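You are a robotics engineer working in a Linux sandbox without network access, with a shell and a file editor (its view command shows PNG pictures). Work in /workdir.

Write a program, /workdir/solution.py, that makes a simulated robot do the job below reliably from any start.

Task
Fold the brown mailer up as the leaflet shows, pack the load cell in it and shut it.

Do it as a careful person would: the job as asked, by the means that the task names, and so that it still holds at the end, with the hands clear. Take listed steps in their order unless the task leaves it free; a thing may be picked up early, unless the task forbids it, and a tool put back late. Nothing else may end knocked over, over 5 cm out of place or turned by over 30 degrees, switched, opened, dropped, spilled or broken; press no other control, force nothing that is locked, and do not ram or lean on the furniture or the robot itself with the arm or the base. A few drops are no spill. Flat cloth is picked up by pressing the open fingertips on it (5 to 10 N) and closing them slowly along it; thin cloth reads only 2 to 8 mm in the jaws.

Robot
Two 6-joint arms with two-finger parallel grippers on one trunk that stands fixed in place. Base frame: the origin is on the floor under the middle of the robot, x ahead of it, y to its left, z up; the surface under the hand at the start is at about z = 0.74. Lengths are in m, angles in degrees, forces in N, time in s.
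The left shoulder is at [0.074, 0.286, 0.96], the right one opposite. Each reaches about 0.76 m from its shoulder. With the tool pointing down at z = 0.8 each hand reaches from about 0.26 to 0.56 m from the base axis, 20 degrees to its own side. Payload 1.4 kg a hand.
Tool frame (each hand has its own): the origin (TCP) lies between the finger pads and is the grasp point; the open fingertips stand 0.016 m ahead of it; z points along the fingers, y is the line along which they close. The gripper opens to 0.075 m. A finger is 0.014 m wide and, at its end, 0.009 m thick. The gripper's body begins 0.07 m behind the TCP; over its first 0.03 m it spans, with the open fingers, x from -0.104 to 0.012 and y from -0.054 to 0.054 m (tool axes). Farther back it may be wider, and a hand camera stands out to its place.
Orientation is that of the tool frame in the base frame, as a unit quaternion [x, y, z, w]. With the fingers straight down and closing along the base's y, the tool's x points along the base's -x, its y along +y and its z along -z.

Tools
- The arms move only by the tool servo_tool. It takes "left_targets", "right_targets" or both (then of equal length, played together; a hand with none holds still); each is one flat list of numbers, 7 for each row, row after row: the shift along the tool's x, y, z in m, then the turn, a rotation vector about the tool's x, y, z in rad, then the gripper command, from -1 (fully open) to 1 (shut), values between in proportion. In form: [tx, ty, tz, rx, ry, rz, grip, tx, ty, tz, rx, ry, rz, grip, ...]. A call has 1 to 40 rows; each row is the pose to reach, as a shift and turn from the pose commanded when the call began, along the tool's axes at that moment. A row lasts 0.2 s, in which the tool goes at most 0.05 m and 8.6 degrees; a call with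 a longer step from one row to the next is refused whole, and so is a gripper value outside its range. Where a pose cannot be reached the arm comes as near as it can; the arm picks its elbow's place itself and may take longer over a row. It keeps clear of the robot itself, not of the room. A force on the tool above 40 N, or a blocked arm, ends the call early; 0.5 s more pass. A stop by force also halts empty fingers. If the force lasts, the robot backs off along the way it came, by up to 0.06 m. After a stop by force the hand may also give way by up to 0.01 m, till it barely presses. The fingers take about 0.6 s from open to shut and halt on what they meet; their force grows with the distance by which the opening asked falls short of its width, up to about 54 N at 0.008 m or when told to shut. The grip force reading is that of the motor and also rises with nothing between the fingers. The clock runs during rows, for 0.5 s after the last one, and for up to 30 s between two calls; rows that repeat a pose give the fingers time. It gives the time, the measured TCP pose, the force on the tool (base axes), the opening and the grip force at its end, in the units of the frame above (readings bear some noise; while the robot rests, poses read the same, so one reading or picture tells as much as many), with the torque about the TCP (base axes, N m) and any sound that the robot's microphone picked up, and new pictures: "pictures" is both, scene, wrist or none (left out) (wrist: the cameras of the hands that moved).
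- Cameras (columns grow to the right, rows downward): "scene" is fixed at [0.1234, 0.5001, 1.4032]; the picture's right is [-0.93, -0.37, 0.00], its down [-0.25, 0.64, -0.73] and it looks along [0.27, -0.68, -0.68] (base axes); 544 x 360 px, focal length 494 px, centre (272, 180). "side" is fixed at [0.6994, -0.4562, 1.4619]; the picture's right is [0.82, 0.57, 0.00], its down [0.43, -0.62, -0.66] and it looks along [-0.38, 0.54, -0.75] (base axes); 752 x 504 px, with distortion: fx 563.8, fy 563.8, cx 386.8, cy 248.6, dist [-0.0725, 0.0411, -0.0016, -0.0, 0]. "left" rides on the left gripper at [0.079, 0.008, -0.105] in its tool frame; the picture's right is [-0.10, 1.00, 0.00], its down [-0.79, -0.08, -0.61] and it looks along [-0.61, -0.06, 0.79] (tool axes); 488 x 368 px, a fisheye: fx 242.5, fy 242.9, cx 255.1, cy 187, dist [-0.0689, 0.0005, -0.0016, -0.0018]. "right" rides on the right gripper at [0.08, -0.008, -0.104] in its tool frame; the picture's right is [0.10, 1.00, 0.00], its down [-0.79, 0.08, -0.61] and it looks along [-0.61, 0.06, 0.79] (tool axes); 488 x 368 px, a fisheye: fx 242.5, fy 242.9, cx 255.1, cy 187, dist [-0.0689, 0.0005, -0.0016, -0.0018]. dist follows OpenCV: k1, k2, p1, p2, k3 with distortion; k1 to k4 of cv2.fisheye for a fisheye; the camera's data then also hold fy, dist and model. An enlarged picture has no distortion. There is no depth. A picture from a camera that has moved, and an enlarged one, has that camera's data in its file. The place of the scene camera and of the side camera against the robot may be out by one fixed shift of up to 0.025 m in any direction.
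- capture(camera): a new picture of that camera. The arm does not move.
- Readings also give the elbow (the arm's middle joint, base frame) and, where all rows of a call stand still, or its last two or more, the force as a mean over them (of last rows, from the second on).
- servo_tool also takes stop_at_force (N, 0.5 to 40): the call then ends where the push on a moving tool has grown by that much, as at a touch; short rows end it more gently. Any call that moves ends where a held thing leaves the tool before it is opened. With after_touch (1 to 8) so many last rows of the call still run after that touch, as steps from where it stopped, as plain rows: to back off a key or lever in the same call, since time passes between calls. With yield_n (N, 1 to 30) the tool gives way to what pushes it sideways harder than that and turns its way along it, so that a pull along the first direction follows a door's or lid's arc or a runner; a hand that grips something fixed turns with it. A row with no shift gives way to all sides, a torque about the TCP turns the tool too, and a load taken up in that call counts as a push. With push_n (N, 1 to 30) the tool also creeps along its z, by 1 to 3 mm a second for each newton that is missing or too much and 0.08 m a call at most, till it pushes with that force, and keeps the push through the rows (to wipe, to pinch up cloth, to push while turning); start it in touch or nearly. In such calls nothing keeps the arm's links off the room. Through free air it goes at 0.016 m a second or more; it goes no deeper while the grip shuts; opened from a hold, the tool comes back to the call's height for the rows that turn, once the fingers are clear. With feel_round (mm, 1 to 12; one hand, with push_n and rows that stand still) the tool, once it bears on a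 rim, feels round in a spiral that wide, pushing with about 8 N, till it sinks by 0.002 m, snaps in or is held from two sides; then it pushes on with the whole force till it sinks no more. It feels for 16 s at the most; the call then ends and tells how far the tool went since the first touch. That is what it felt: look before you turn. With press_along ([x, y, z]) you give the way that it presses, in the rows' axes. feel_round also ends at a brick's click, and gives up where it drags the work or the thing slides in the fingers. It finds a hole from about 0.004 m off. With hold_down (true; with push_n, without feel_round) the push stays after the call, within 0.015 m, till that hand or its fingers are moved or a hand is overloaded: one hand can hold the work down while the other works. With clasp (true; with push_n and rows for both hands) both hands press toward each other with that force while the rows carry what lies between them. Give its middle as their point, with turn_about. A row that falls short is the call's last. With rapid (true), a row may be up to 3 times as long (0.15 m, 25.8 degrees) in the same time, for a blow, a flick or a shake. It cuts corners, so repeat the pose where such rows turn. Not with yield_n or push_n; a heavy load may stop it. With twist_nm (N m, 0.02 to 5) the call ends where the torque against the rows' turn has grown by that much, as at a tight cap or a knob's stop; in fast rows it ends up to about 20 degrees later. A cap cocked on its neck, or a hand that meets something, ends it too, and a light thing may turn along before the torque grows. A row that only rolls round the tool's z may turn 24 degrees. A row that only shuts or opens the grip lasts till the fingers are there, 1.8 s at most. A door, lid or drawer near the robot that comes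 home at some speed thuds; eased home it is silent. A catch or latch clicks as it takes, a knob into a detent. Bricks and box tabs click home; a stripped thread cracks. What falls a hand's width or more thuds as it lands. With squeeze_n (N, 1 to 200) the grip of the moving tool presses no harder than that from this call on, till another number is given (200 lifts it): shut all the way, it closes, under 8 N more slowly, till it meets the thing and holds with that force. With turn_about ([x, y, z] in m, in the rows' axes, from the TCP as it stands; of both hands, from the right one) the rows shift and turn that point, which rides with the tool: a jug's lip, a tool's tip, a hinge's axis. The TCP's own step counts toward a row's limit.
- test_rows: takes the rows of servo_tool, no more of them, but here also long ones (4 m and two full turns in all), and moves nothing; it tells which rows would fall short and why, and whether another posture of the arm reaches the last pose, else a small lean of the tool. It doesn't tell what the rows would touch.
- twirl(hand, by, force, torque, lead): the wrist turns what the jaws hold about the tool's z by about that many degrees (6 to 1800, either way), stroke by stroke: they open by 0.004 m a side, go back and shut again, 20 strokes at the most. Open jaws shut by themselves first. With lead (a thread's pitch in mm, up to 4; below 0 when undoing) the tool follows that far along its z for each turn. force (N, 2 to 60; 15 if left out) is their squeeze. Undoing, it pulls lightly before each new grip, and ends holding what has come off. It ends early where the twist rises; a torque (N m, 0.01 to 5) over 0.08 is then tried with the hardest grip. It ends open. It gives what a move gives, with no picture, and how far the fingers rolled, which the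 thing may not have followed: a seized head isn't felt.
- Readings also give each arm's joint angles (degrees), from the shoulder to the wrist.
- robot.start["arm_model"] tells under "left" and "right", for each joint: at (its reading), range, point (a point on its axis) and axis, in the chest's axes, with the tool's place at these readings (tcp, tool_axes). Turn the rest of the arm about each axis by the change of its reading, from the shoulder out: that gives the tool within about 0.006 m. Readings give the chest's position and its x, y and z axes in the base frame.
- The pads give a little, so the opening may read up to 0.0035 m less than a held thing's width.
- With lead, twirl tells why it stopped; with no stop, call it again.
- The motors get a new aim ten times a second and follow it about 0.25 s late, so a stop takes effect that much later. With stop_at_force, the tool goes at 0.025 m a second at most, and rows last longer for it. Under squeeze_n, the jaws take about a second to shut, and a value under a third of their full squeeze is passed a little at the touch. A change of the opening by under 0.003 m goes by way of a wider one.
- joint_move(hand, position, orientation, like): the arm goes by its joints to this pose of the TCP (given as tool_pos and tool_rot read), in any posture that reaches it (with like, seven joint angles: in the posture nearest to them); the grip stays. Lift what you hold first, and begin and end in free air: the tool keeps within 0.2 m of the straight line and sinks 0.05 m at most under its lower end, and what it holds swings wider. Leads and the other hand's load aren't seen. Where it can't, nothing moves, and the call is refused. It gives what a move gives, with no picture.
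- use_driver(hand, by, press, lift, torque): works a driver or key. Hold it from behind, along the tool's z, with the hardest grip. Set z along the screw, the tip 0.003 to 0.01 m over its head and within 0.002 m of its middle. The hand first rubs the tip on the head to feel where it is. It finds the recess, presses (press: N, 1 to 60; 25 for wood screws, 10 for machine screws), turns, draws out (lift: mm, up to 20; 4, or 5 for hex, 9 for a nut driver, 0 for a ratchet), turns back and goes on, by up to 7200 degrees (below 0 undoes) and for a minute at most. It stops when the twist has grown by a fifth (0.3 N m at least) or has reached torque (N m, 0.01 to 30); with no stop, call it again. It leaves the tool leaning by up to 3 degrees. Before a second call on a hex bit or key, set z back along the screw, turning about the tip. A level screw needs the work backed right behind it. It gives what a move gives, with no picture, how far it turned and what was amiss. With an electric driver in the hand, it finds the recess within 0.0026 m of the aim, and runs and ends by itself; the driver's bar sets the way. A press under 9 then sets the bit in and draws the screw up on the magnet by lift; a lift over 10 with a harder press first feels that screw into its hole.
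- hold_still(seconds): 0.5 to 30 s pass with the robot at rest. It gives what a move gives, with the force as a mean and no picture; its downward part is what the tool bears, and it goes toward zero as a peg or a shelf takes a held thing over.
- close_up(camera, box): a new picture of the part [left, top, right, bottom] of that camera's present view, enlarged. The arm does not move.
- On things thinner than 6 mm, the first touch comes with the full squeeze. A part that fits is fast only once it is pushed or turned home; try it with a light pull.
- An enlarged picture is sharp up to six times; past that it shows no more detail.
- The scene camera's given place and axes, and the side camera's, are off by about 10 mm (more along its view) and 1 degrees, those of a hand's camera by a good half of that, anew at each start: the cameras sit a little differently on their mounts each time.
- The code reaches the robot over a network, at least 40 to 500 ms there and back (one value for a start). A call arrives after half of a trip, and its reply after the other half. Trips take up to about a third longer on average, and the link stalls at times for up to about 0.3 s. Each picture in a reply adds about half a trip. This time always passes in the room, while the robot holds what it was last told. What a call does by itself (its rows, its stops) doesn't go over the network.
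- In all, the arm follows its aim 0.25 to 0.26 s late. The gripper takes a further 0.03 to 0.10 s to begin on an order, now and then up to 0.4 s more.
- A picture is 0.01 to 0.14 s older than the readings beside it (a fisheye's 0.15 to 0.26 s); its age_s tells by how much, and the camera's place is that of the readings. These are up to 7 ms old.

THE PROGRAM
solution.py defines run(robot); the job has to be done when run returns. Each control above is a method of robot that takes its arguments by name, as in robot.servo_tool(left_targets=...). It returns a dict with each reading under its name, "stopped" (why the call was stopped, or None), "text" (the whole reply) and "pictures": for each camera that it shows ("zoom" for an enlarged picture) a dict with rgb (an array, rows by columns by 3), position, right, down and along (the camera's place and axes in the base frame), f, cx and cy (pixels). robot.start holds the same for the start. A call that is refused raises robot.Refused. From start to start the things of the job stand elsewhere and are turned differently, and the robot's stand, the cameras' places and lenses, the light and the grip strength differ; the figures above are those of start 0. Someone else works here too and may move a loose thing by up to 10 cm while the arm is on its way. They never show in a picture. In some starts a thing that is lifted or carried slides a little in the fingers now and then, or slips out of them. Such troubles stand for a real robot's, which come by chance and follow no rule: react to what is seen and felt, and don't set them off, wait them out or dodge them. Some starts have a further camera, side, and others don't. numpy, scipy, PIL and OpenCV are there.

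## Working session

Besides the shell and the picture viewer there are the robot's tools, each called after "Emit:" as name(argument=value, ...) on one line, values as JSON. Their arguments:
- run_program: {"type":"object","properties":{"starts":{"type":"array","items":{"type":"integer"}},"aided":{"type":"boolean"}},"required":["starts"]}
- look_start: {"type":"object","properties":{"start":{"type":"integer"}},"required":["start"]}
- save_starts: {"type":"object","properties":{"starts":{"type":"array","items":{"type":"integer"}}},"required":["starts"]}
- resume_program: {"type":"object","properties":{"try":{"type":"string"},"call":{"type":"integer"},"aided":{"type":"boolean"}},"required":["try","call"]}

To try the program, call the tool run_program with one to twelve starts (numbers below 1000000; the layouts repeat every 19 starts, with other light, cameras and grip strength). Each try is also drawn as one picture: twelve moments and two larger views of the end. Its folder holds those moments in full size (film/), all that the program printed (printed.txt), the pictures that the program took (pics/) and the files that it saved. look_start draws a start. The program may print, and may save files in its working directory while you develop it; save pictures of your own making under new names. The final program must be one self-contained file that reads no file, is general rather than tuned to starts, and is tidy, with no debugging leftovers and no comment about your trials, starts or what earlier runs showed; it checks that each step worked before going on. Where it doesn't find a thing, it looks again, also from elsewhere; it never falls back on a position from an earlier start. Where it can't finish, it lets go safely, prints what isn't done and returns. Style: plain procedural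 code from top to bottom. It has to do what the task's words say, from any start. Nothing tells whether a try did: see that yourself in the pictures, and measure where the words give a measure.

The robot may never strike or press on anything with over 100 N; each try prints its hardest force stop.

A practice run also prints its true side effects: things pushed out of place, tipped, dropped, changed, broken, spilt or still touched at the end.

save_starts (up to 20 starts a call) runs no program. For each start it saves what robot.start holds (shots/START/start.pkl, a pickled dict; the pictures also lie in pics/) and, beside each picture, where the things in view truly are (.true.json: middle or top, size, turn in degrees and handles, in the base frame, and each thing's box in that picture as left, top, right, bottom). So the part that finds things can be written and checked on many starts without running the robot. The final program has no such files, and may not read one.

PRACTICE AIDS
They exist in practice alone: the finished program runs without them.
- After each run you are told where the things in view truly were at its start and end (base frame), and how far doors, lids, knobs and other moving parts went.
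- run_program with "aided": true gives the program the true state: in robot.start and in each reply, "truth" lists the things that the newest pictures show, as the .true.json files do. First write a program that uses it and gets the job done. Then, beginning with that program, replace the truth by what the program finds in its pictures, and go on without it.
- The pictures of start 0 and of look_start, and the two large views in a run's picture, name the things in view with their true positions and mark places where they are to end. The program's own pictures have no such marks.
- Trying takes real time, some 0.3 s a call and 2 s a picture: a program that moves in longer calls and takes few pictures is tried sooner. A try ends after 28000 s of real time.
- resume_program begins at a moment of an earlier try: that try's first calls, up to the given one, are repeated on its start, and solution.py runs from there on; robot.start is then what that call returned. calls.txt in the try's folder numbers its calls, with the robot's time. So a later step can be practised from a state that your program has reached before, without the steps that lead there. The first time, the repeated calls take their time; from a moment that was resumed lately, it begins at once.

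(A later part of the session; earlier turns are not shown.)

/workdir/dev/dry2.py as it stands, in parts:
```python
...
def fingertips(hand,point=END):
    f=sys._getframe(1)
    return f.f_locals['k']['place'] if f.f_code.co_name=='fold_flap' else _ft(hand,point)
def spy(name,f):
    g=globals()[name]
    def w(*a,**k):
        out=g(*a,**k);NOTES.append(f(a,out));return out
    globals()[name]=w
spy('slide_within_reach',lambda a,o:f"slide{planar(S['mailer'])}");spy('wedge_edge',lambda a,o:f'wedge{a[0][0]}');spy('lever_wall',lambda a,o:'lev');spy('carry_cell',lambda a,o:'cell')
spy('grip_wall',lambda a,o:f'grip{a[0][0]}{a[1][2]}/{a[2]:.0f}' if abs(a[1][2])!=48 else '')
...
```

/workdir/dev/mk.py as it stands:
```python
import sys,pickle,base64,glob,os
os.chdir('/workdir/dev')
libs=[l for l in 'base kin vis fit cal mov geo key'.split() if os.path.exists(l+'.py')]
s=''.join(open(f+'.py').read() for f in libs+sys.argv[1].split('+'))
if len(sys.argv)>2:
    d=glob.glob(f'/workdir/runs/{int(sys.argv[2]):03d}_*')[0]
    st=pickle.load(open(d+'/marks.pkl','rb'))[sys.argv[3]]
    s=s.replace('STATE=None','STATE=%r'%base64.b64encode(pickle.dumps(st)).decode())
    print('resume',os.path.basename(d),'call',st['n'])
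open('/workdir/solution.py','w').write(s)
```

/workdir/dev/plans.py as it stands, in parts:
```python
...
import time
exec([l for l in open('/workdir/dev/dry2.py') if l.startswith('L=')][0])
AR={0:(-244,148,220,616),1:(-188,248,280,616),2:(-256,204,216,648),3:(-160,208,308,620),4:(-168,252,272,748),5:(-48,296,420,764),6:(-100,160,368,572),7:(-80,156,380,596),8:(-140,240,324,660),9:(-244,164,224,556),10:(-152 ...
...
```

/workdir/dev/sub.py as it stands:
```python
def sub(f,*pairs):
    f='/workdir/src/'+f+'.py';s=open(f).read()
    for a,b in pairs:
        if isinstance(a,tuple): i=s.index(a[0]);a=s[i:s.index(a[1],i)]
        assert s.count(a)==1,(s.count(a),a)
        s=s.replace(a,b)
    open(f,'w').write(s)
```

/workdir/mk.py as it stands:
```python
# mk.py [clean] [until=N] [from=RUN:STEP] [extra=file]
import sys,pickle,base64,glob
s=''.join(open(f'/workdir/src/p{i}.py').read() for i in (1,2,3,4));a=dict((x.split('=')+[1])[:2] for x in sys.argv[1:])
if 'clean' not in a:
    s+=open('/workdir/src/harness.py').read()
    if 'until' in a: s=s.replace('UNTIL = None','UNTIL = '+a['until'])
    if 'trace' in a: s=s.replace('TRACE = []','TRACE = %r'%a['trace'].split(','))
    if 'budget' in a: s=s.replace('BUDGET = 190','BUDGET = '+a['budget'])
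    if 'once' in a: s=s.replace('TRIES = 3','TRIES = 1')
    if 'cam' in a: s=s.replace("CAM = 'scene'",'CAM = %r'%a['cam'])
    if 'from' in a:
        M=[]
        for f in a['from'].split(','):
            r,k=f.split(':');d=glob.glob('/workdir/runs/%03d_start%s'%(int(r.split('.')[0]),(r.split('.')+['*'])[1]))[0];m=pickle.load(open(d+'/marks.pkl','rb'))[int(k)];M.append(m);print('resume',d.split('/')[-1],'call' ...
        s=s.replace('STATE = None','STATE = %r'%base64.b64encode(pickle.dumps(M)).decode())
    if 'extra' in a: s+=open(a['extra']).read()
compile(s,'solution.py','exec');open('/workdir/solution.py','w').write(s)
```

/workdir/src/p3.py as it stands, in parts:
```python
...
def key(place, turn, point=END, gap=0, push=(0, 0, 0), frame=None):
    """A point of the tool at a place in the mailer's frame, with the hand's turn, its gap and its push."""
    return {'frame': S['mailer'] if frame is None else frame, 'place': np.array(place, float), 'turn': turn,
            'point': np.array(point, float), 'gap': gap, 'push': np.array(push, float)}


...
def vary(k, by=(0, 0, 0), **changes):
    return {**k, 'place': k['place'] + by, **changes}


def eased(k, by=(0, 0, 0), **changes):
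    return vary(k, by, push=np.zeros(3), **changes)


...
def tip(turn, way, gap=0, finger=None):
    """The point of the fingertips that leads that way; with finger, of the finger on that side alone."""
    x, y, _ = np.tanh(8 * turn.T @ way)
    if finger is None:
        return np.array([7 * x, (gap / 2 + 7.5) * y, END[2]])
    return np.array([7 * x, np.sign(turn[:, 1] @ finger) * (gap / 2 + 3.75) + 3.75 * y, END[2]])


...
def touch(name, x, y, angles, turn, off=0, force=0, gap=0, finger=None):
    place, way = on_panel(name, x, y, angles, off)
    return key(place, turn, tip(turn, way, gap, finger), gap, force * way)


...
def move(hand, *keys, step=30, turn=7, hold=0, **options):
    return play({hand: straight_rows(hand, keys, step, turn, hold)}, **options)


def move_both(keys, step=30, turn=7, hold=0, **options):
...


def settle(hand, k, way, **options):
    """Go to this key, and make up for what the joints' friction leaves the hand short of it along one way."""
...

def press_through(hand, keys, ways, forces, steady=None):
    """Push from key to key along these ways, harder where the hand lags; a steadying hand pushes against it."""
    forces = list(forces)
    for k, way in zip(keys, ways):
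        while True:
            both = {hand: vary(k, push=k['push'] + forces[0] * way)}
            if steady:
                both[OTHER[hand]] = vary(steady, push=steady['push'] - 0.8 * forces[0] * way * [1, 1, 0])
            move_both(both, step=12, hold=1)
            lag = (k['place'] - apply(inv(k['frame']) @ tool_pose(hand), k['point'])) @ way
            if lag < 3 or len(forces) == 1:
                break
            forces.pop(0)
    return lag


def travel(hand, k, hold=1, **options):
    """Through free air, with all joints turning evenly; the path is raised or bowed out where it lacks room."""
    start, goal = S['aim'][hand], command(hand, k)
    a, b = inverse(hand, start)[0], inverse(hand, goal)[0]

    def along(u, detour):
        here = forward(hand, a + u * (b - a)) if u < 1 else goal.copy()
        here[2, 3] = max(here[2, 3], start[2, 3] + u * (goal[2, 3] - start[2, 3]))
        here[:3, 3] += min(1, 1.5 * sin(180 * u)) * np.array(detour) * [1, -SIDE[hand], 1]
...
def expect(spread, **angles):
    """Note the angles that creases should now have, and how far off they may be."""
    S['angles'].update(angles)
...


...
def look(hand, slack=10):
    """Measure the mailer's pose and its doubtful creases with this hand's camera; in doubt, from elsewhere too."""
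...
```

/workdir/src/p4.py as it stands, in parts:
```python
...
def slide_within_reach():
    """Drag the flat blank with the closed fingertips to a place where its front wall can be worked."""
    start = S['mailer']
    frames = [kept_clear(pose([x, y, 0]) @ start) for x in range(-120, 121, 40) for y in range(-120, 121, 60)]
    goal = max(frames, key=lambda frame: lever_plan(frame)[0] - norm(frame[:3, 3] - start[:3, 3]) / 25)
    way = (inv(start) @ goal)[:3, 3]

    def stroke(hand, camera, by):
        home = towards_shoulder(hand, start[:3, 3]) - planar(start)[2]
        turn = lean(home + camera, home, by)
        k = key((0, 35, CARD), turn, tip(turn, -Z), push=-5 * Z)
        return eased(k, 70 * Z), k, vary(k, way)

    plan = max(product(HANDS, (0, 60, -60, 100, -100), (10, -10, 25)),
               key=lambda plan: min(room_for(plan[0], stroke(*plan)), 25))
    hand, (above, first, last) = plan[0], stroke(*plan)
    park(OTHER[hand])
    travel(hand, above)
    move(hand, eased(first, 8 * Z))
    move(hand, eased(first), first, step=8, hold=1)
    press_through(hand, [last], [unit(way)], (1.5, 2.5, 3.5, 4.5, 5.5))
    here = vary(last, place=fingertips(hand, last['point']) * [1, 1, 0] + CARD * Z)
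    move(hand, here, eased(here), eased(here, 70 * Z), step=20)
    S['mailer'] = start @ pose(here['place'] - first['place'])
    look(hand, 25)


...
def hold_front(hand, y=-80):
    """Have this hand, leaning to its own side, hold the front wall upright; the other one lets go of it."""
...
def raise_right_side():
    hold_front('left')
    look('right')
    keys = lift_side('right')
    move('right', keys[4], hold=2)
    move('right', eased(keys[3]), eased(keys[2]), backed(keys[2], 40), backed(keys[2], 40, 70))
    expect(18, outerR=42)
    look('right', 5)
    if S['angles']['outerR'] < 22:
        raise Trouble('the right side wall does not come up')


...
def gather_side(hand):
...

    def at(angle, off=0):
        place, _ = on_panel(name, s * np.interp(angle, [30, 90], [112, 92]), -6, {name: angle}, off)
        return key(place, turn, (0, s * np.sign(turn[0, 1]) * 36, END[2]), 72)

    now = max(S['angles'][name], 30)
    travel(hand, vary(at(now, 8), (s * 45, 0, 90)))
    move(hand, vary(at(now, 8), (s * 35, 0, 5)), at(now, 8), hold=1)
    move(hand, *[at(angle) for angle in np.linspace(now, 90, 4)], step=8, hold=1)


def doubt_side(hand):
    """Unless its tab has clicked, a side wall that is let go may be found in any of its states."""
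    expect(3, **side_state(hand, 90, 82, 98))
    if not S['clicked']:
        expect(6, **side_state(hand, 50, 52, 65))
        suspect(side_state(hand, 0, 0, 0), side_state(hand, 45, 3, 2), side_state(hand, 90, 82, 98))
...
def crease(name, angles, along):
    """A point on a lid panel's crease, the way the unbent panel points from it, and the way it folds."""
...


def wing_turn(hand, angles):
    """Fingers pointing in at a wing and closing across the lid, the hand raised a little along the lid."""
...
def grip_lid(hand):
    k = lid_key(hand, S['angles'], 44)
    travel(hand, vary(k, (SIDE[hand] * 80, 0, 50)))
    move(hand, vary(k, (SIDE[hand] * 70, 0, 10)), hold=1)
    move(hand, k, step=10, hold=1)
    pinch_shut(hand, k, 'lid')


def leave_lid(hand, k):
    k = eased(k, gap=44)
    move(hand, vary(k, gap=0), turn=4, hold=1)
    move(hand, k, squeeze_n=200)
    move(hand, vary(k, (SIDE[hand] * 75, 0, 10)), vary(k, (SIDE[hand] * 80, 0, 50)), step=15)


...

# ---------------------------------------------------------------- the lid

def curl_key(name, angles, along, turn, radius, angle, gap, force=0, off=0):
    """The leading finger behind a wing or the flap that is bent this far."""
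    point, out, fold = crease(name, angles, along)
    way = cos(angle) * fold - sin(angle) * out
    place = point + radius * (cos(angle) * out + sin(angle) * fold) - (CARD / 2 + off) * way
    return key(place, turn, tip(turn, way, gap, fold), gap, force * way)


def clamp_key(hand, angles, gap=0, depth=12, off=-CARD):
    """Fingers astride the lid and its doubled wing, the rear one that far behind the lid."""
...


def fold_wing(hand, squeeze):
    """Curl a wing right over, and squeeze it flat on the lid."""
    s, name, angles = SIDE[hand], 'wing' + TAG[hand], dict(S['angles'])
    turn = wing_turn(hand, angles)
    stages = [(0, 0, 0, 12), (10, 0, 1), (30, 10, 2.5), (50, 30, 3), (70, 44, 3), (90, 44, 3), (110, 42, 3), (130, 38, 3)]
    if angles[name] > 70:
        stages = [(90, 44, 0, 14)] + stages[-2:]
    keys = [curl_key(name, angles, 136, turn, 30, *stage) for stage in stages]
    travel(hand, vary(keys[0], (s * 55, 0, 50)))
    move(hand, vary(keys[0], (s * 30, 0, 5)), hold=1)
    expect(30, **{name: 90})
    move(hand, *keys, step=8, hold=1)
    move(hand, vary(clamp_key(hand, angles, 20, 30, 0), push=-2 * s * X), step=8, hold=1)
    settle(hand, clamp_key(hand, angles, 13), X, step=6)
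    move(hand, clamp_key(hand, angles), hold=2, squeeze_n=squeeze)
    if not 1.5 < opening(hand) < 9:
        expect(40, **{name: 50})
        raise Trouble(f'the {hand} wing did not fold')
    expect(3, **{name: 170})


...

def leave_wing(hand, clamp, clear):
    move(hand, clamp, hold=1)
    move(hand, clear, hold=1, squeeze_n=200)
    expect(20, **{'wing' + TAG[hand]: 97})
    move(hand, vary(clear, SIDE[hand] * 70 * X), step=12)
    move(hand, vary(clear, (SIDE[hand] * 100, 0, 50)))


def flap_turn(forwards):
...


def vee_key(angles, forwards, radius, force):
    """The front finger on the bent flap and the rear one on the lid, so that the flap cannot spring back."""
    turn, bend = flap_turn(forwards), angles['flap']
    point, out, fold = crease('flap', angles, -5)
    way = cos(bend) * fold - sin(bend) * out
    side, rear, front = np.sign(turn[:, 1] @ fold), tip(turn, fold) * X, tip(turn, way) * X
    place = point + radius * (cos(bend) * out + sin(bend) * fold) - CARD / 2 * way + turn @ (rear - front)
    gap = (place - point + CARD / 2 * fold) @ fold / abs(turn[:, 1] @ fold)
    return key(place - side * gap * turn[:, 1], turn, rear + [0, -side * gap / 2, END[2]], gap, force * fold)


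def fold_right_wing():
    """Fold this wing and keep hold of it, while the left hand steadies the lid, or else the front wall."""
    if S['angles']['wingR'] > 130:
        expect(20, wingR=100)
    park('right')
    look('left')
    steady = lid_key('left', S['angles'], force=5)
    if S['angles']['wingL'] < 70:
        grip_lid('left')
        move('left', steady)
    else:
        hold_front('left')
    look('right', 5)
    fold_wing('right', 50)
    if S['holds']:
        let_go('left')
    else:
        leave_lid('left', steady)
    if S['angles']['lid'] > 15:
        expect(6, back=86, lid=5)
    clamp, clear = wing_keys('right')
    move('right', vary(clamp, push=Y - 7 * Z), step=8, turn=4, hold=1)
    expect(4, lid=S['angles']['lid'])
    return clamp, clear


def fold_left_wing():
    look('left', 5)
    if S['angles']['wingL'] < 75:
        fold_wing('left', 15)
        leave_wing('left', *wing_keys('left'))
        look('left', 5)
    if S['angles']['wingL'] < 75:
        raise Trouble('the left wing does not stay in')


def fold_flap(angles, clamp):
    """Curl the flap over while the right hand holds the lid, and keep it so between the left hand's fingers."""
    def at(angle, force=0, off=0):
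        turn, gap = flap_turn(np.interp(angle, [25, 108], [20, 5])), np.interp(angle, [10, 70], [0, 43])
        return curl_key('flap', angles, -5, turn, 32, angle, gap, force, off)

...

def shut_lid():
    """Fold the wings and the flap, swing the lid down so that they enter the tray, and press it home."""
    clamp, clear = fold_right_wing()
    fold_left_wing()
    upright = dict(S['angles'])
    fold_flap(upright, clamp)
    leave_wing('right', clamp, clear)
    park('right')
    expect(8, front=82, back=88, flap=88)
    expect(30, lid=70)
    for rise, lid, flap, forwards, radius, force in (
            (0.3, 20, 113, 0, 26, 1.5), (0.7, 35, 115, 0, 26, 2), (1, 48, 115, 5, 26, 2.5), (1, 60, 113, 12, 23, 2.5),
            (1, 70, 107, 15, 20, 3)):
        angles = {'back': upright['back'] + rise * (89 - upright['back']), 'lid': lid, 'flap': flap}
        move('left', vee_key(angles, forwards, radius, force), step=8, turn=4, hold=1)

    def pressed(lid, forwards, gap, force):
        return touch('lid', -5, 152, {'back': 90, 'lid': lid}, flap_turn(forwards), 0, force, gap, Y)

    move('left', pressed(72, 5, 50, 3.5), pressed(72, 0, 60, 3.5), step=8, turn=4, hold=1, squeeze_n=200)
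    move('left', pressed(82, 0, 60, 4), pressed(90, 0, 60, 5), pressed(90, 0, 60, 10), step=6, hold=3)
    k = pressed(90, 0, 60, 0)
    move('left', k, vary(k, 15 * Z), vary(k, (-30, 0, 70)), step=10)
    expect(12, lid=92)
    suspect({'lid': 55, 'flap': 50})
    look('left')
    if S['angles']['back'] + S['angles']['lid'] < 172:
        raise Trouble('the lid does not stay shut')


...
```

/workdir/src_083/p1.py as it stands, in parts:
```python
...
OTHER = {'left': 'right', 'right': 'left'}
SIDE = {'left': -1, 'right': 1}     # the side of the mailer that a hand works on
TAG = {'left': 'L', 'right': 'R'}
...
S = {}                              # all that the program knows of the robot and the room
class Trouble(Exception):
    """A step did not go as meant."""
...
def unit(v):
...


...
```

```bash
cd /workdir; cat > /tmp/e.py <<'E'
exec(open('dev/sub.py').read())
sub('p3',
(('def press_through(','def travel(hand, k,'),'''def press_through(hand, keys, forces, steady=None):
    """Go from key to key, pushing harder along each one's way where the hand lags; gives the last lag.

    A key for the other hand makes that one steady the work and push the opposite way.
    """
    forces = list(forces)
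    for k in keys:
        while True:
            push = forces[0] * k['way']
            both = {hand: vary(k, push=k['push'] + push)}
            if steady:
                both[OTHER[hand]] = vary(steady, push=steady['push'] - push * [0.8, 0.8, 0])
            move_both(both, step=12, hold=1)
            lag = (k['place'] - fingertips(hand, k['point'])) @ k['way']
            if lag < 3 or len(forces) == 1:
                break
            forces.pop(0)
    return lag


'''))
sub('p4',
("press_through(hand, [last], [unit(way)], (1.5, 2.5, 3.5, 4.5, 5.5))","press_through(hand, [vary(last, way=unit(way))], (1.5, 2.5, 3.5, 4.5, 5.5))"),
('''def curl_key(name, angles, along, turn, radius, angle, gap, force=0, off=0):
    """The leading finger behind a wing or the flap that is bent this far."""''','''def curl_key(name, angles, along, turn, radius, angle, gap, off=0):
    """The leading finger behind a wing or the flap that is bent this far, and the way to push it on."""'''),
("    return key(place, turn, tip(turn, way, gap, fold), gap, force * way)\n\n\ndef clamp_key","    return vary(key(place, turn, tip(turn, way, gap, fold), gap), way=way)\n\n\ndef clamp_key"),
(('def fold_wing(','    settle(hand, clamp_key'),'''def fold_wing(hand, squeeze, steady):
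    """Curl a wing right over, and squeeze it flat on the lid."""
    s, name, angles = SIDE[hand], 'wing' + TAG[hand], dict(S['angles'])
    turn, rest = wing_turn(hand, angles), np.clip(angles[name], 0, 90)

    def at(angle, off=0):
        return curl_key(name, angles, 136, turn, 31, angle, np.interp(angle, [15, 70, 130], [0, 44, 38]), off)

    travel(hand, vary(at(rest, 14), (s * 55, 0, 50)))
    move(hand, vary(at(rest, 14), (s * 30, 0, 5)), at(rest, 14), step=15, hold=1)
    expect(30, **{name: 90})
    keys = [at(angle) for angle in range(10, 131, 20) if angle > rest]
    if press_through(hand, keys, (2, 3.2, 4.2, 5.2, 6.2), steady) > 15:
        expect(40, **{name: 40})
        raise Trouble(f'the {hand} wing did not bend')
    move_both({hand: vary(clamp_key(hand, angles, 20, 30, 0), push=-2 * s * X), OTHER[hand]: steady}, step=8, hold=1)
'''),
('''        hold_front('left')
    look('right', 5)
    fold_wing('right', 50)
''','''        hold_front('left')
    look('right', 5)
    fold_wing('right', 50, S['holds'].get('left', steady))
'''),
('''    move('right', vary(clamp, push=Y - 7 * Z), step=8, turn=4, hold=1)
    expect(4, lid=S['angles']['lid'])
    return clamp, clear
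''','''    clamp = vary(clamp, push=Y / 2 - 7 * Z)
    move('right', clamp, step=8, turn=4, hold=1)
    expect(4, lid=S['angles']['lid'])
    return clamp, clear
'''),
("def fold_left_wing():","def fold_left_wing(steady):"),
("fold_wing('left', 15)","fold_wing('left', 15, steady)"),
("    fold_left_wing()\n","    fold_left_wing(clamp)\n"),
('''def leave_wing(hand, clamp, clear):
    move(hand, clamp, hold=1)''','''def leave_wing(hand, clamp, clear):
    move(hand, eased(clamp), hold=1)'''),
(("    def at(angle, force=0, off=0):\n        turn, gap = flap_turn","def shut_lid("),'''    def at(angle, off=0):
        turn, gap = flap_turn(np.interp(angle, [25, 108], [20, 5])), np.interp(angle, [10, 70], [0, 43])
        return curl_key('flap', angles, FLAP_X, turn, 34, angle, gap, off)

    rest = max(angles['flap'], 0)
    travel('left', vary(at(rest, 14), 45 * Z))
    move('left', at(rest, 14), step=15, hold=1)
    expect(30, flap=55)
    keys = [at(angle) for angle in (8, 22, 38, 55, 70, 90, 108) if angle > min(rest, 100)]
    if press_through('left', keys, (2, 4, 5.5, 6.5, 7.5, 8.5), clamp) > 10:
        raise Trouble('the tuck flap did not bend')
    move_both({'left': vee_key({**angles, 'flap': 110}, 0, 26, 0), 'right': clamp}, step=8, turn=4, hold=2, squeeze_n=30)


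'''),
("point, out, fold = crease('flap', angles, -5)","point, out, fold = crease('flap', angles, FLAP_X)"),
("touch('lid', -5, 152,","touch('lid', FLAP_X, 152,"),
("# ---------------------------------------------------------------- the lid\n\n","# ---------------------------------------------------------------- the lid\n\nFLAP_X = 6                          # where along the tuck flap the left hand works\n\n\n"),
)
s=open('dev/dry2.py').read()
s=s.replace("f.f_code.co_name=='fold_flap'","f.f_code.co_name=='press_through'").replace("{a[0][0]}');spy('lever_wall'","{a[0][0]}{a[1]}');spy('lever_wall'")
open('dev/dry2.py','w').write(s)
E
python3 /tmp/e.py; (python3 dev/dry2.py 16 > /tmp/a.txt 2>&1 &  python3 dev/dry2.py 5 > /tmp/b.txt 2>&1; wait); cat /tmp/a.txt /tmp/b.txt
```

```text
16 [415. 110. -89.] 309 calls 2158 rows 76s cell wedgel(15, 180, 15) lev lev gripl0/84 gripr0/62 gripl0/94 cell
     cell=-7(r:close_side/seat_with_lid_drawn/grip_lid:[603]) card=2(r:pack_cell/carry_cell:[74])
5 [415. 210. -89.] 299 calls 2141 rows 66s wedgel(15, 180, 15) lev lev gripl0/58 gripr0/61 gripl0/93 cell
     neck=9(r:set_cell_aside/park/travel:[95]) card=0(r:pack_cell/carry_cell:[74]) l:fold_ear:432~8 l:lift_side:486~6 l:grip_wall:235~4 l:grip_lid:601~4 l:leave_lid:611~4 l:fold_wing:705~8 l:leave_wing:730~4 l:leave_wing:731~6
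```

```bash
cd /workdir; cat > /tmp/e.py <<'E'
exec(open('dev/sub.py').read())
sub('p4',
('''    travel(hand, vary(k, (SIDE[hand] * 80, 0, 50)))
    move(hand, vary(k, (SIDE[hand] * 70, 0, 10)), hold=1)''','''    travel(hand, vary(k, (SIDE[hand] * 80, 0, 55)))
    move(hand, vary(k, (SIDE[hand] * 65, 0, 24)), hold=1)'''),
("vary(k, (SIDE[hand] * 75, 0, 10)), vary(k, (SIDE[hand] * 80, 0, 50)), step=15)","vary(k, (SIDE[hand] * 70, 0, 26)), vary(k, (SIDE[hand] * 80, 0, 55)), step=15)"))
E
python3 /tmp/e.py; python3 mk.py until=4 budget=130
```

```text
(no output)
```

Emit:
run_program(starts=[2,4,6,8,9,13,14,15,17,18], aided=true)

```text
start 2: the program ran to its end; ended at 222 s after 100 calls; force stops 0; side effects: none; picture: runs/084_start2/film.png
truly, at the start (base frame, m): brown mailer middle [0.384, -0.075, 0.741], turned -61.0 degrees; load cell middle [0.345, -0.251, 0.758], turned -69.0 degrees; brown mailer inside top [0.388, -0.073, 0.743], turned -61.0 degrees; brown mailer right front ear middle [0.369, -0.185, 0.741], turned to -0.0 degrees (shut 90.0, open 0.0); brown mailer front wall middle [0.325, -0.108, 0.741], turned to 0.0 degrees (shut 90.0, open 0.0); brown mailer right outer wall middle [0.432, -0.16, 0.741], turned to -0.0 degrees (shut 90.0, open 0.0); brown mailer right wall top middle [0.446, -0.184, 0.741], turned to -0.0 degrees (shut 90.0, open 0.0); red cable nut middle [0.435, -0.477, 0.897], turned -90.0 degrees; brown mailer right inner wall middle [0.459, -0.208, 0.741], turned to -0.0 degrees (shut 90.0, open 0.0); cable bushing middle [0.435, -0.477, 0.881], turned -90.0 degrees; blue head plate middle [0.435, -0.477, 0.869], turned -90.0 degrees; cracked rubber middle [0.465, -0.337, 0.748], turned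 -90.0 degrees; rubber middle [0.435, -0.477, 0.855], turned -90.0 degrees; neck disc middle [0.435, -0.477, 0.842], turned -90.0 degrees; rubber middle [0.435, -0.477, 0.83], turned -90.0 degrees; neck disc middle [0.435, -0.477, 0.817], turned -90.0 degrees
truly, at the end (base frame, m): brown mailer middle [0.395, -0.068, 0.742], turned -59.0 degrees; load cell middle [0.594, -0.236, 0.758], turned 8.0 degrees; brown mailer inside top [0.398, -0.066, 0.743], turned -59.0 degrees; brown mailer front wall middle [0.344, -0.099, 0.76], turned to 50.8 degrees (shut 90.0, open 0.0); brown mailer right front ear middle [0.39, -0.174, 0.759], turned to 0.0 degrees (shut 90.0, open 0.0); brown mailer left front ear middle [0.299, -0.023, 0.759], turned to 0.0 degrees (shut 90.0, open 0.0); brown mailer right outer wall middle [0.445, -0.152, 0.742], turned to 0.6 degrees (shut 90.0, open 0.0); brown mailer right wall top middle [0.459, -0.176, 0.742], turned to -0.0 degrees (shut 90.0, open 0.0); brown mailer back wall middle [0.453, -0.033, 0.742], turned to 0.0 degrees (shut 90.0, open 0.0); brown mailer left outer wall middle [0.344, 0.016, 0.742], turned to 0.6 degrees (shut 90.0, open 0.0); brown mailer right back ear middle [0.498, -0.11, 0.742], turned to 0.1 degrees (shut 90.0, open 0.0); brown mailer right inner wall middle [0.473, -0.2, 0.742], turned to -0.0 degrees (shut 90.0, open 0.0); brown mailer left wall top middle [0.33, 0.039, 0.742], turned to -0.0 degrees (shut 90.0, open 0.0); brown mailer left back ear middle [0.406, 0.042, 0.742], turned to 0.2 degrees (shut 90.0, open 0.0); brown mailer left inner wall middle [0.316, 0.063, 0.742], turned to -0.0 degrees (shut 90.0, open 0.0); brown mailer lid middle [0.511, 0.001, 0.742], turned to 0.0 degrees (shut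 90.0, open 0.0)
truly, parts that move: brown mailer right front ear turns from 90 (shut) to 0 (open) degrees: -0 at the start, -0 to -0 on the way, 0 at the end; brown mailer front wall turns from 90 (shut) to 0 (open) degrees: 0 at the start, 0 to 101.7 on the way, 50.8 at the end; brown mailer right outer wall turns from 90 (shut) to 0 (open) degrees: -0 at the start, -0 to 0.7 on the way, 0.6 at the end; brown mailer right wall top turns from 90 (shut) to 0 (open) degrees: -0 at the start, -0 to -0 on the way, -0 at the end; brown mailer right inner wall turns from 90 (shut) to 0 (open) degrees: -0 at the start, -0 to -0 on the way, -0 at the end; brown mailer left back ear turns from 90 (shut) to 0 (open) degrees: 0 at the start, 0 to 0.2 on the way, 0.2 at the end; brown mailer left lid wing turns from 90 (shut) to 0 (open) degrees: 0 at the start, 0 to 0 on the way, 0 at the end; brown mailer back wall turns from 90 (shut) to 0 (open) degrees: -0 at the start, -0 to 0.2 on the way, 0 at the end

start 4: the program ran to its end; ended at 206 s after 100 calls; force stops 0; side effects: none; picture: runs/084_start4/film.png
truly, at the start (base frame, m): brown mailer middle [0.444, 0.128, 0.741], turned 168.0 degrees; load cell middle [0.586, 0.002, 0.758], turned -176.0 degrees; brown mailer inside top [0.443, 0.124, 0.743], turned 168.0 degrees; brown mailer right front ear middle [0.371, 0.212, 0.741], turned to -0.0 degrees (shut 90.0, open 0.0); brown mailer right inner wall middle [0.294, 0.16, 0.741], turned to -0.0 degrees (shut 90.0, open 0.0); brown mailer right wall top middle [0.321, 0.154, 0.741], turned to -0.0 degrees (shut 90.0, open 0.0); brown mailer right outer wall middle [0.348, 0.149, 0.741], turned to -0.0 degrees (shut 90.0, open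 0.0); brown mailer right lid wing middle [0.337, 0.012, 0.741], turned to 0.0 degrees (shut 90.0, open 0.0); brown mailer front wall middle [0.458, 0.194, 0.741], turned to 0.0 degrees (shut 90.0, open 0.0); brown mailer tuck flap middle [0.402, -0.066, 0.741], turned to -0.0 degrees (shut 90.0, open 0.0); brown mailer right back ear middle [0.343, 0.081, 0.741], turned to 0.0 degrees (shut 90.0, open 0.0); brown mailer lid middle [0.415, -0.005, 0.741], turned to -0.0 degrees (shut 90.0, open 0.0); brown mailer back wall middle [0.429, 0.061, 0.741], turned to -0.0 degrees (shut 90.0, open 0.0); brown mailer left front ear middle [0.544, 0.174, 0.741], turned to -0.0 degrees (shut 90.0, open 0.0); brown mailer left lid wing middle [0.492, -0.022, 0.741], turned to 0.0 degrees (shut 90.0, open 0.0); brown mailer left outer wall middle [0.539, 0.107, 0.741], turned to -0.0 degrees (shut 90.0, open 0.0)
truly, at the end (base frame, m): brown mailer middle [0.438, 0.101, 0.742], turned 170.0 degrees; load cell middle [0.584, -0.146, 0.758], turned 170.0 degrees; brown mailer inside top [0.437, 0.097, 0.743], turned 170.0 degrees; brown mailer right front ear middle [0.361, 0.172, 0.761], turned to 0.0 degrees (shut 90.0, open 0.0); brown mailer front wall middle [0.448, 0.156, 0.762], turned to 58.2 degrees (shut 90.0, open 0.0); brown mailer right outer wall middle [0.342, 0.118, 0.742], turned to 1.0 degrees (shut 90.0, open 0.0); brown mailer right wall top middle [0.314, 0.123, 0.742], turned to -0.1 degrees (shut 90.0, open 0.0); brown mailer right back ear middle [0.339, 0.051, 0.742], turned to 0.4 degrees (shut 90.0, open 0.0); brown mailer right inner wall middle [0.288, 0.128, 0.743], turned to -0.0 degrees (shut 90.0, open 0.0); brown mailer back wall middle [0.426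, 0.033, 0.742], turned to 0.2 degrees (shut 90.0, open 0.0); brown mailer left front ear middle [0.535, 0.14, 0.761], turned to 0.0 degrees (shut 90.0, open 0.0); brown mailer left outer wall middle [0.535, 0.083, 0.742], turned to 0.4 degrees (shut 90.0, open 0.0); brown mailer right lid wing middle [0.336, -0.018, 0.742], turned to 0.1 degrees (shut 90.0, open 0.0); brown mailer left back ear middle [0.513, 0.019, 0.742], turned to 0.5 degrees (shut 90.0, open 0.0); brown mailer lid middle [0.414, -0.032, 0.742], turned to -0.1 degrees (shut 90.0, open 0.0); brown mailer left wall top middle [0.562, 0.078, 0.742], turned to -0.2 degrees (shut 90.0, open 0.0)
truly, parts that move: brown mailer right front ear turns from 90 (shut) to 0 (open) degrees: -0 at the start, -0 to -0 on the way, 0 at the end; brown mailer right inner wall turns from 90 (shut) to 0 (open) degrees: -0 at the start, -0 to -0 on the way, -0 at the end; brown mailer right wall top turns from 90 (shut) to 0 (open) degrees: -0 at the start, -0.1 to -0 on the way, -0.1 at the end; brown mailer right outer wall turns from 90 (shut) to 0 (open) degrees: -0 at the start, -0 to 1 on the way, 1 at the end; brown mailer right lid wing turns from 90 (shut) to 0 (open) degrees: 0 at the start, 0 to 0.1 on the way, 0.1 at the end; brown mailer front wall turns from 90 (shut) to 0 (open) degrees: 0 at the start, 0 to 113.4 on the way, 58.2 at the end; brown mailer tuck flap turns from 90 (shut) to 0 (open) degrees: -0 at the start, -0 to -0 on the way, -0 at the end; brown mailer right back ear turns from 90 (shut) to 0 (open) degrees: 0 at the start, 0 to 0.4 on the way, 0.4 at the end

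start 6: the program ran to its end; ended at 240 s after 100 calls; force stops 0; side effects: none; picture: runs/084_start6/film.png
truly, at the start (base frame, m): brown mailer middle [0.283, 0.232, 0.741], turned -118.0 degrees; load cell middle [0.393, -0.057, 0.758], turned 55.0 degrees; brown mailer inside top [0.286, 0.23, 0.743], turned -118.0 degrees; red cable nut middle [0.385, -0.327, 0.897], turned -90.0 degrees; cable bushing middle [0.385, -0.327, 0.881], turned -90.0 degrees; blue head plate middle [0.385, -0.327, 0.869], turned -90.0 degrees; rubber middle [0.385, -0.327, 0.855], turned -90.0 degrees; neck disc middle [0.385, -0.327, 0.842], turned -90.0 degrees; rubber middle [0.385, -0.327, 0.83], turned -90.0 degrees; neck disc middle [0.385, -0.327, 0.817], turned -90.0 degrees; rubber middle [0.385, -0.327, 0.805], turned -90.0 degrees; neck disc middle [0.385, -0.327, 0.792], turned -90.0 degrees; rubber middle [0.385, -0.327, 0.78], turned -90.0 degrees; scrap tray middle [0.425, -0.472, 0.752], turned -90.0 degrees; brown mailer front wall middle [0.223, 0.264, 0.741], turned to 0.0 degrees (shut 90.0, open 0.0); brown mailer left front ear middle [0.265, 0.342, 0.741], turned to -0.0 degrees (shut 90.0, open 0.0)
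truly, at the end (base frame, m): brown mailer middle [0.338, 0.288, 0.742], turned -120.0 degrees; load cell middle [0.509, -0.08, 0.758], turned 45.0 degrees; brown mailer inside top [0.341, 0.286, 0.743], turned -120.0 degrees; brown mailer front wall middle [0.289, 0.316, 0.762], turned to 60.2 degrees (shut 90.0, open 0.0); brown mailer right front ear middle [0.245, 0.239, 0.761], turned to -0.0 degrees (shut 90.0, open 0.0); red cable nut middle [0.385, -0.327, 0.897], turned -90.0 degrees; brown mailer left front ear middle [0.334, 0.392, 0.761], turned to -0.0 degrees (shut 90.0, open 0.0); cable bushing middle [0.385, -0.327, 0.881], turned -90.0 degrees; blue head plate middle [0.385, -0.327, 0.869], turned -90.0 degrees; brown mailer right outer wall middle [0.288, 0.203, 0.742], turned to 0.4 degrees (shut 90.0, open 0.0); brown mailer back wall middle [0.397, 0.254, 0.742], turned to 0.0 degrees (shut 90.0, open 0.0); brown mailer left outer wall middle [0.387, 0.373, 0.742], turned to 0.3 degrees (shut 90.0, open 0.0); rubber middle [0.385, -0.327, 0.855], turned -90.0 degrees; brown mailer right wall top middle [0.274, 0.179, 0.742], turned to -0.0 degrees (shut 90.0, open 0.0); neck disc middle [0.385, -0.327, 0.842], turned -90.0 degrees; brown mailer right back ear middle [0.351, 0.178, 0.742], turned to 0.5 degrees (shut 90.0, open 0.0)
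truly, parts that move: brown mailer front wall turns from 90 (shut) to 0 (open) degrees: 0 at the start, 0 to 118.6 on the way, 60.2 at the end; brown mailer left front ear turns from 90 (shut) to 0 (open) degrees: -0 at the start, -0 to -0 on the way, -0 at the end; brown mailer left outer wall turns from 90 (shut) to 0 (open) degrees: -0 at the start, -0 to 0.3 on the way, 0.3 at the end; brown mailer left wall top turns from 90 (shut) to 0 (open) degrees: -0 at the start, -0 to -0 on the way, -0 at the end; brown mailer left inner wall turns from 90 (shut) to 0 (open) degrees: -0 at the start, -0 to -0 on the way, -0 at the end; brown mailer left back ear turns from 90 (shut) to 0 (open) degrees: 0 at the start, 0 to 0.3 on the way, 0.3 at the end; brown mailer back wall turns from 90 (shut) to 0 (open) degrees: -0 at the start, -0.1 to 0.2 on the way, 0 at the end; brown mailer right front ear turns from 90 (shut) to 0 (open) degrees: -0 at the start, -0 to -0 on the way, -0 at the end

start 8: the program ran to its end; ended at 192 s after 100 calls; force stops 0; side effects: none; picture: runs/084_start8/film.png
truly, at the start (base frame, m): brown mailer middle [0.351, 0.118, 0.741], turned -61.0 degrees; load cell middle [0.596, 0.008, 0.758], turned 162.0 degrees; brown mailer inside top [0.355, 0.12, 0.743], turned -61.0 degrees; red cable nut middle [0.485, -0.377, 0.897], turned -90.0 degrees; brown mailer left wall top middle [0.291, 0.229, 0.741], turned to -0.0 degrees (shut 90.0, open 0.0); brown mailer left inner wall middle [0.278, 0.252, 0.741], turned to -0.0 degrees (shut 90.0, open 0.0); brown mailer left outer wall middle [0.304, 0.204, 0.741], turned to -0.0 degrees (shut 90.0, open 0.0); cable bushing middle [0.485, -0.377, 0.881],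 turned -90.0 degrees; brown mailer left back ear middle [0.367, 0.228, 0.741], turned to 0.0 degrees (shut 90.0, open 0.0); blue head plate middle [0.485, -0.377, 0.869], turned -90.0 degrees; rubber middle [0.485, -0.377, 0.855], turned -90.0 degrees; brown mailer left front ear middle [0.25, 0.164, 0.741], turned to -0.0 degrees (shut 90.0, open 0.0); neck disc middle [0.485, -0.377, 0.842], turned -90.0 degrees; rubber middle [0.485, -0.377, 0.83], turned -90.0 degrees; brown mailer left lid wing middle [0.432, 0.253, 0.741], turned to 0.0 degrees (shut 90.0, open 0.0); neck disc middle [0.485, -0.377, 0.817], turned -90.0 degrees
truly, at the end (base frame, m): brown mailer middle [0.357, 0.125, 0.742], turned -60.0 degrees; load cell middle [0.605, -0.138, 0.758], turned 149.0 degrees; brown mailer inside top [0.36, 0.127, 0.743], turned -60.0 degrees; brown mailer left front ear middle [0.265, 0.174, 0.762], turned to -0.0 degrees (shut 90.0, open 0.0); brown mailer front wall middle [0.309, 0.097, 0.763], turned to 60.1 degrees (shut 90.0, open 0.0); brown mailer left outer wall middle [0.308, 0.21, 0.742], turned to 0.4 degrees (shut 90.0, open 0.0); brown mailer left wall top middle [0.294, 0.234, 0.742], turned to -0.0 degrees (shut 90.0, open 0.0); brown mailer left back ear middle [0.37, 0.236, 0.742], turned to 0.3 degrees (shut 90.0, open 0.0); brown mailer left inner wall middle [0.28, 0.258, 0.742], turned to -0.0 degrees (shut 90.0, open 0.0); brown mailer back wall middle [0.416, 0.16, 0.742], turned to 0.2 degrees (shut 90.0, open 0.0); brown mailer left lid wing middle [0.435, 0.262, 0.742], turned to 0.1 degrees (shut 90.0, open 0.0); brown mailer right front ear middle [0.354, 0.021, 0.762], turned to 0.0 degrees (shut 90.0, open 0.0); brown mailer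 lid middle [0.474, 0.194, 0.742], turned to -0.0 degrees (shut 90.0, open 0.0); brown mailer right outer wall middle [0.406, 0.041, 0.742], turned to 0.5 degrees (shut 90.0, open 0.0); red cable nut middle [0.485, -0.377, 0.897], turned -90.0 degrees; brown mailer right back ear middle [0.459, 0.083, 0.742], turned to 0.2 degrees (shut 90.0, open 0.0)
truly, parts that move: brown mailer left wall top turns from 90 (shut) to 0 (open) degrees: -0 at the start, -0 to -0 on the way, -0 at the end; brown mailer left inner wall turns from 90 (shut) to 0 (open) degrees: -0 at the start, -0 to -0 on the way, -0 at the end; brown mailer left outer wall turns from 90 (shut) to 0 (open) degrees: -0 at the start, -0 to 0.4 on the way, 0.4 at the end; brown mailer left back ear turns from 90 (shut) to 0 (open) degrees: 0 at the start, 0 to 0.3 on the way, 0.3 at the end; brown mailer left front ear turns from 90 (shut) to 0 (open) degrees: -0 at the start, -0 to -0 on the way, -0 at the end; brown mailer left lid wing turns from 90 (shut) to 0 (open) degrees: 0 at the start, 0 to 0.1 on the way, 0.1 at the end; brown mailer back wall turns from 90 (shut) to 0 (open) degrees: -0 at the start, -0 to 0.4 on the way, 0.2 at the end; brown mailer lid turns from 90 (shut) to 0 (open) degrees: -0 at the start, -0 to 0.1 on the way, -0 at the end

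start 9: the program ran to its end; ended at 292 s after 112 calls; force stops 0; side effects: none; picture: runs/084_start9/film.png
truly, at the start (base frame, m): brown mailer middle [0.247, 0.026, 0.741], turned -53.0 degrees; load cell middle [0.415, -0.17, 0.758], turned 161.0 degrees; brown mailer inside top [0.25, 0.028, 0.743], turned -53.0 degrees; brown mailer back wall middle [0.302, 0.067, 0.741], turned to -0.0 degrees (shut 90.0, open 0.0); brown mailer lid middle [0.356, 0.107, 0.741], turned to -0.0 degrees (shut 90.0, open 0.0); brown mailer right inner wall middle [0.338, -0.097, 0.741], turned to -0.0 degrees (shut 90.0, open 0.0); brown mailer left lid wing middle [0.309, 0.171, 0.741], turned to 0.0 degrees (shut 90.0, open 0.0); brown mailer left back ear middle [0.248, 0.137, 0.741], turned to 0.0 degrees (shut 90.0, open 0.0); brown mailer right lid wing middle [0.403, 0.044, 0.741], turned to 0.0 degrees (shut 90.0, open 0.0); brown mailer right back ear middle [0.353, -0.005, 0.741], turned to 0.0 degrees (shut 90.0, open 0.0); brown mailer right wall top middle [0.322, -0.075, 0.741], turned to -0.0 degrees (shut 90.0, open 0.0); brown mailer tuck flap middle [0.406, 0.145, 0.741], turned to -0.0 degrees (shut 90.0, open 0.0); brown mailer right outer wall middle [0.306, -0.053, 0.741], turned to -0.0 degrees (shut 90.0, open 0.0); brown mailer left outer wall middle [0.188, 0.105, 0.741], turned to -0.0 degrees (shut 90.0, open 0.0); brown mailer right front ear middle [0.246, -0.085, 0.741], turned to -0.0 degrees (shut 90.0, open 0.0); brown mailer left wall top middle [0.172, 0.127, 0.741], turned to -0.0 degrees (shut 90.0, open 0.0)
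truly, at the end (base frame, m): brown mailer middle [0.324, 0.116, 0.742], turned -50.0 degrees; load cell middle [0.491, -0.239, 0.758], turned 150.0 degrees; brown mailer inside top [0.327, 0.118, 0.743], turned -50.0 degrees; brown mailer left front ear middle [0.223, 0.147, 0.761], turned to 0.0 degrees (shut 90.0, open 0.0); brown mailer left outer wall middle [0.26, 0.191, 0.742], turned to 0.3 degrees (shut 90.0, open 0.0); brown mailer front wall middle [0.28, 0.079, 0.762], turned to 56.6 degrees (shut 90.0, open 0.0); brown mailer left wall top middle [0.242, 0.212, 0.742], turned to -0.0 degrees (shut 90.0, open 0.0); brown mailer left back ear middle [0.318, 0.226, 0.742], turned to 0.3 degrees (shut 90.0, open 0.0); brown mailer left inner wall middle [0.225, 0.232, 0.742], turned to -0.0 degrees (shut 90.0, open 0.0); brown mailer back wall middle [0.376, 0.16, 0.742], turned to 0.1 degrees (shut 90.0, open 0.0); brown mailer left lid wing middle [0.376, 0.264, 0.742], turned to 0.1 degrees (shut 90.0, open 0.0); red cable nut middle [0.385, -0.477, 0.897], turned -90.0 degrees; brown mailer lid middle [0.427, 0.203, 0.742], turned to -0.0 degrees (shut 90.0, open 0.0); cable bushing middle [0.385, -0.477, 0.881], turned -90.0 degrees; brown mailer right front ear middle [0.338, 0.012, 0.761], turned to 0.1 degrees (shut 90.0, open 0.0); blue head plate middle [0.385, -0.477, 0.869], turned -90.0 degrees
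truly, parts that move: brown mailer back wall turns from 90 (shut) to 0 (open) degrees: -0 at the start, -0 to 0.1 on the way, 0.1 at the end; brown mailer lid turns from 90 (shut) to 0 (open) degrees: -0 at the start, -0 to 0.1 on the way, -0 at the end; brown mailer right inner wall turns from 90 (shut) to 0 (open) degrees: -0 at the start, -0 to -0 on the way, 0 at the end; brown mailer left lid wing turns from 90 (shut) to 0 (open) degrees: 0 at the start, 0 to 0.1 on the way, 0.1 at the end; brown mailer left back ear turns from 90 (shut) to 0 (open) degrees: 0 at the start, 0 to 0.3 on the way, 0.3 at the end; brown mailer right lid wing turns from 90 (shut) to 0 (open) degrees: 0 at the start, 0 to 0.1 on the way, 0.1 at the end; brown mailer right back ear turns from 90 (shut) to 0 (open) degrees: 0 at the start, 0 to 0.2 on the way, 0.2 at the end; brown mailer right wall top turns from 90 (shut) to 0 (open) degrees: -0 at the start, -0 to -0 on the way, 0 at the end

start 13: the program ran to its end; ended at 185 s after 77 calls; force stops 0; side effects: none; picture: runs/084_start13/film.png
truly, at the start (base frame, m): brown mailer middle [0.402, 0.144, 0.741], turned 158.0 degrees; load cell middle [0.577, -0.107, 0.758], turned 45.0 degrees; brown mailer inside top [0.401, 0.141, 0.743], turned 158.0 degrees; brown mailer right outer wall middle [0.311, 0.181, 0.741], turned to -0.0 degrees (shut 90.0, open 0.0); brown mailer right front ear middle [0.345, 0.24, 0.741], turned to -0.0 degrees (shut 90.0, open 0.0); brown mailer right wall top middle [0.285, 0.192, 0.741], turned to -0.0 degrees (shut 90.0, open 0.0); brown mailer front wall middle [0.428, 0.207, 0.741], turned to 0.0 degrees (shut 90.0, open 0.0); brown mailer right inner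 wall middle [0.26, 0.202, 0.741], turned to -0.0 degrees (shut 90.0, open 0.0); brown mailer right back ear middle [0.295, 0.116, 0.741], turned to 0.0 degrees (shut 90.0, open 0.0); red cable nut middle [0.485, -0.327, 0.897], turned -90.0 degrees; cable bushing middle [0.485, -0.327, 0.881], turned -90.0 degrees; brown mailer back wall middle [0.376, 0.081, 0.741], turned to -0.0 degrees (shut 90.0, open 0.0); blue head plate middle [0.485, -0.327, 0.869], turned -90.0 degrees; rubber middle [0.485, -0.327, 0.855], turned -90.0 degrees; neck disc middle [0.485, -0.327, 0.842], turned -90.0 degrees; rubber middle [0.485, -0.327, 0.83], turned -90.0 degrees
truly, at the end (base frame, m): brown mailer middle [0.397, 0.132, 0.742], turned 159.0 degrees; load cell middle [0.577, -0.107, 0.758], turned 45.0 degrees; brown mailer inside top [0.396, 0.128, 0.743], turned 159.0 degrees; brown mailer right front ear middle [0.336, 0.218, 0.76], turned to 0.0 degrees (shut 90.0, open 0.0); brown mailer front wall middle [0.419, 0.186, 0.761], turned to 52.4 degrees (shut 90.0, open 0.0); brown mailer right outer wall middle [0.306, 0.167, 0.742], turned to 0.7 degrees (shut 90.0, open 0.0); brown mailer right wall top middle [0.28, 0.177, 0.742], turned to -0.0 degrees (shut 90.0, open 0.0); brown mailer right back ear middle [0.291, 0.101, 0.742], turned to 0.4 degrees (shut 90.0, open 0.0); brown mailer right inner wall middle [0.255, 0.187, 0.743], turned to -0.0 degrees (shut 90.0, open 0.0); brown mailer back wall middle [0.373, 0.068, 0.742], turned to 0.0 degrees (shut 90.0, open 0.0); brown mailer left front ear middle [0.501, 0.154, 0.76], turned to 0.0 degrees (shut 90.0, open 0.0); brown mailer right lid wing middle [0.274, 0.034, 0.742], turned to 0.1 degrees (shut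 90.0, open 0.0); brown mailer left outer wall middle [0.489, 0.096, 0.742], turned to 0.1 degrees (shut 90.0, open 0.0); brown mailer lid middle [0.348, 0.005, 0.742], turned to -0.0 degrees (shut 90.0, open 0.0); brown mailer left back ear middle [0.456, 0.037, 0.742], turned to 0.2 degrees (shut 90.0, open 0.0); brown mailer left wall top middle [0.515, 0.086, 0.742], turned to -0.1 degrees (shut 90.0, open 0.0)
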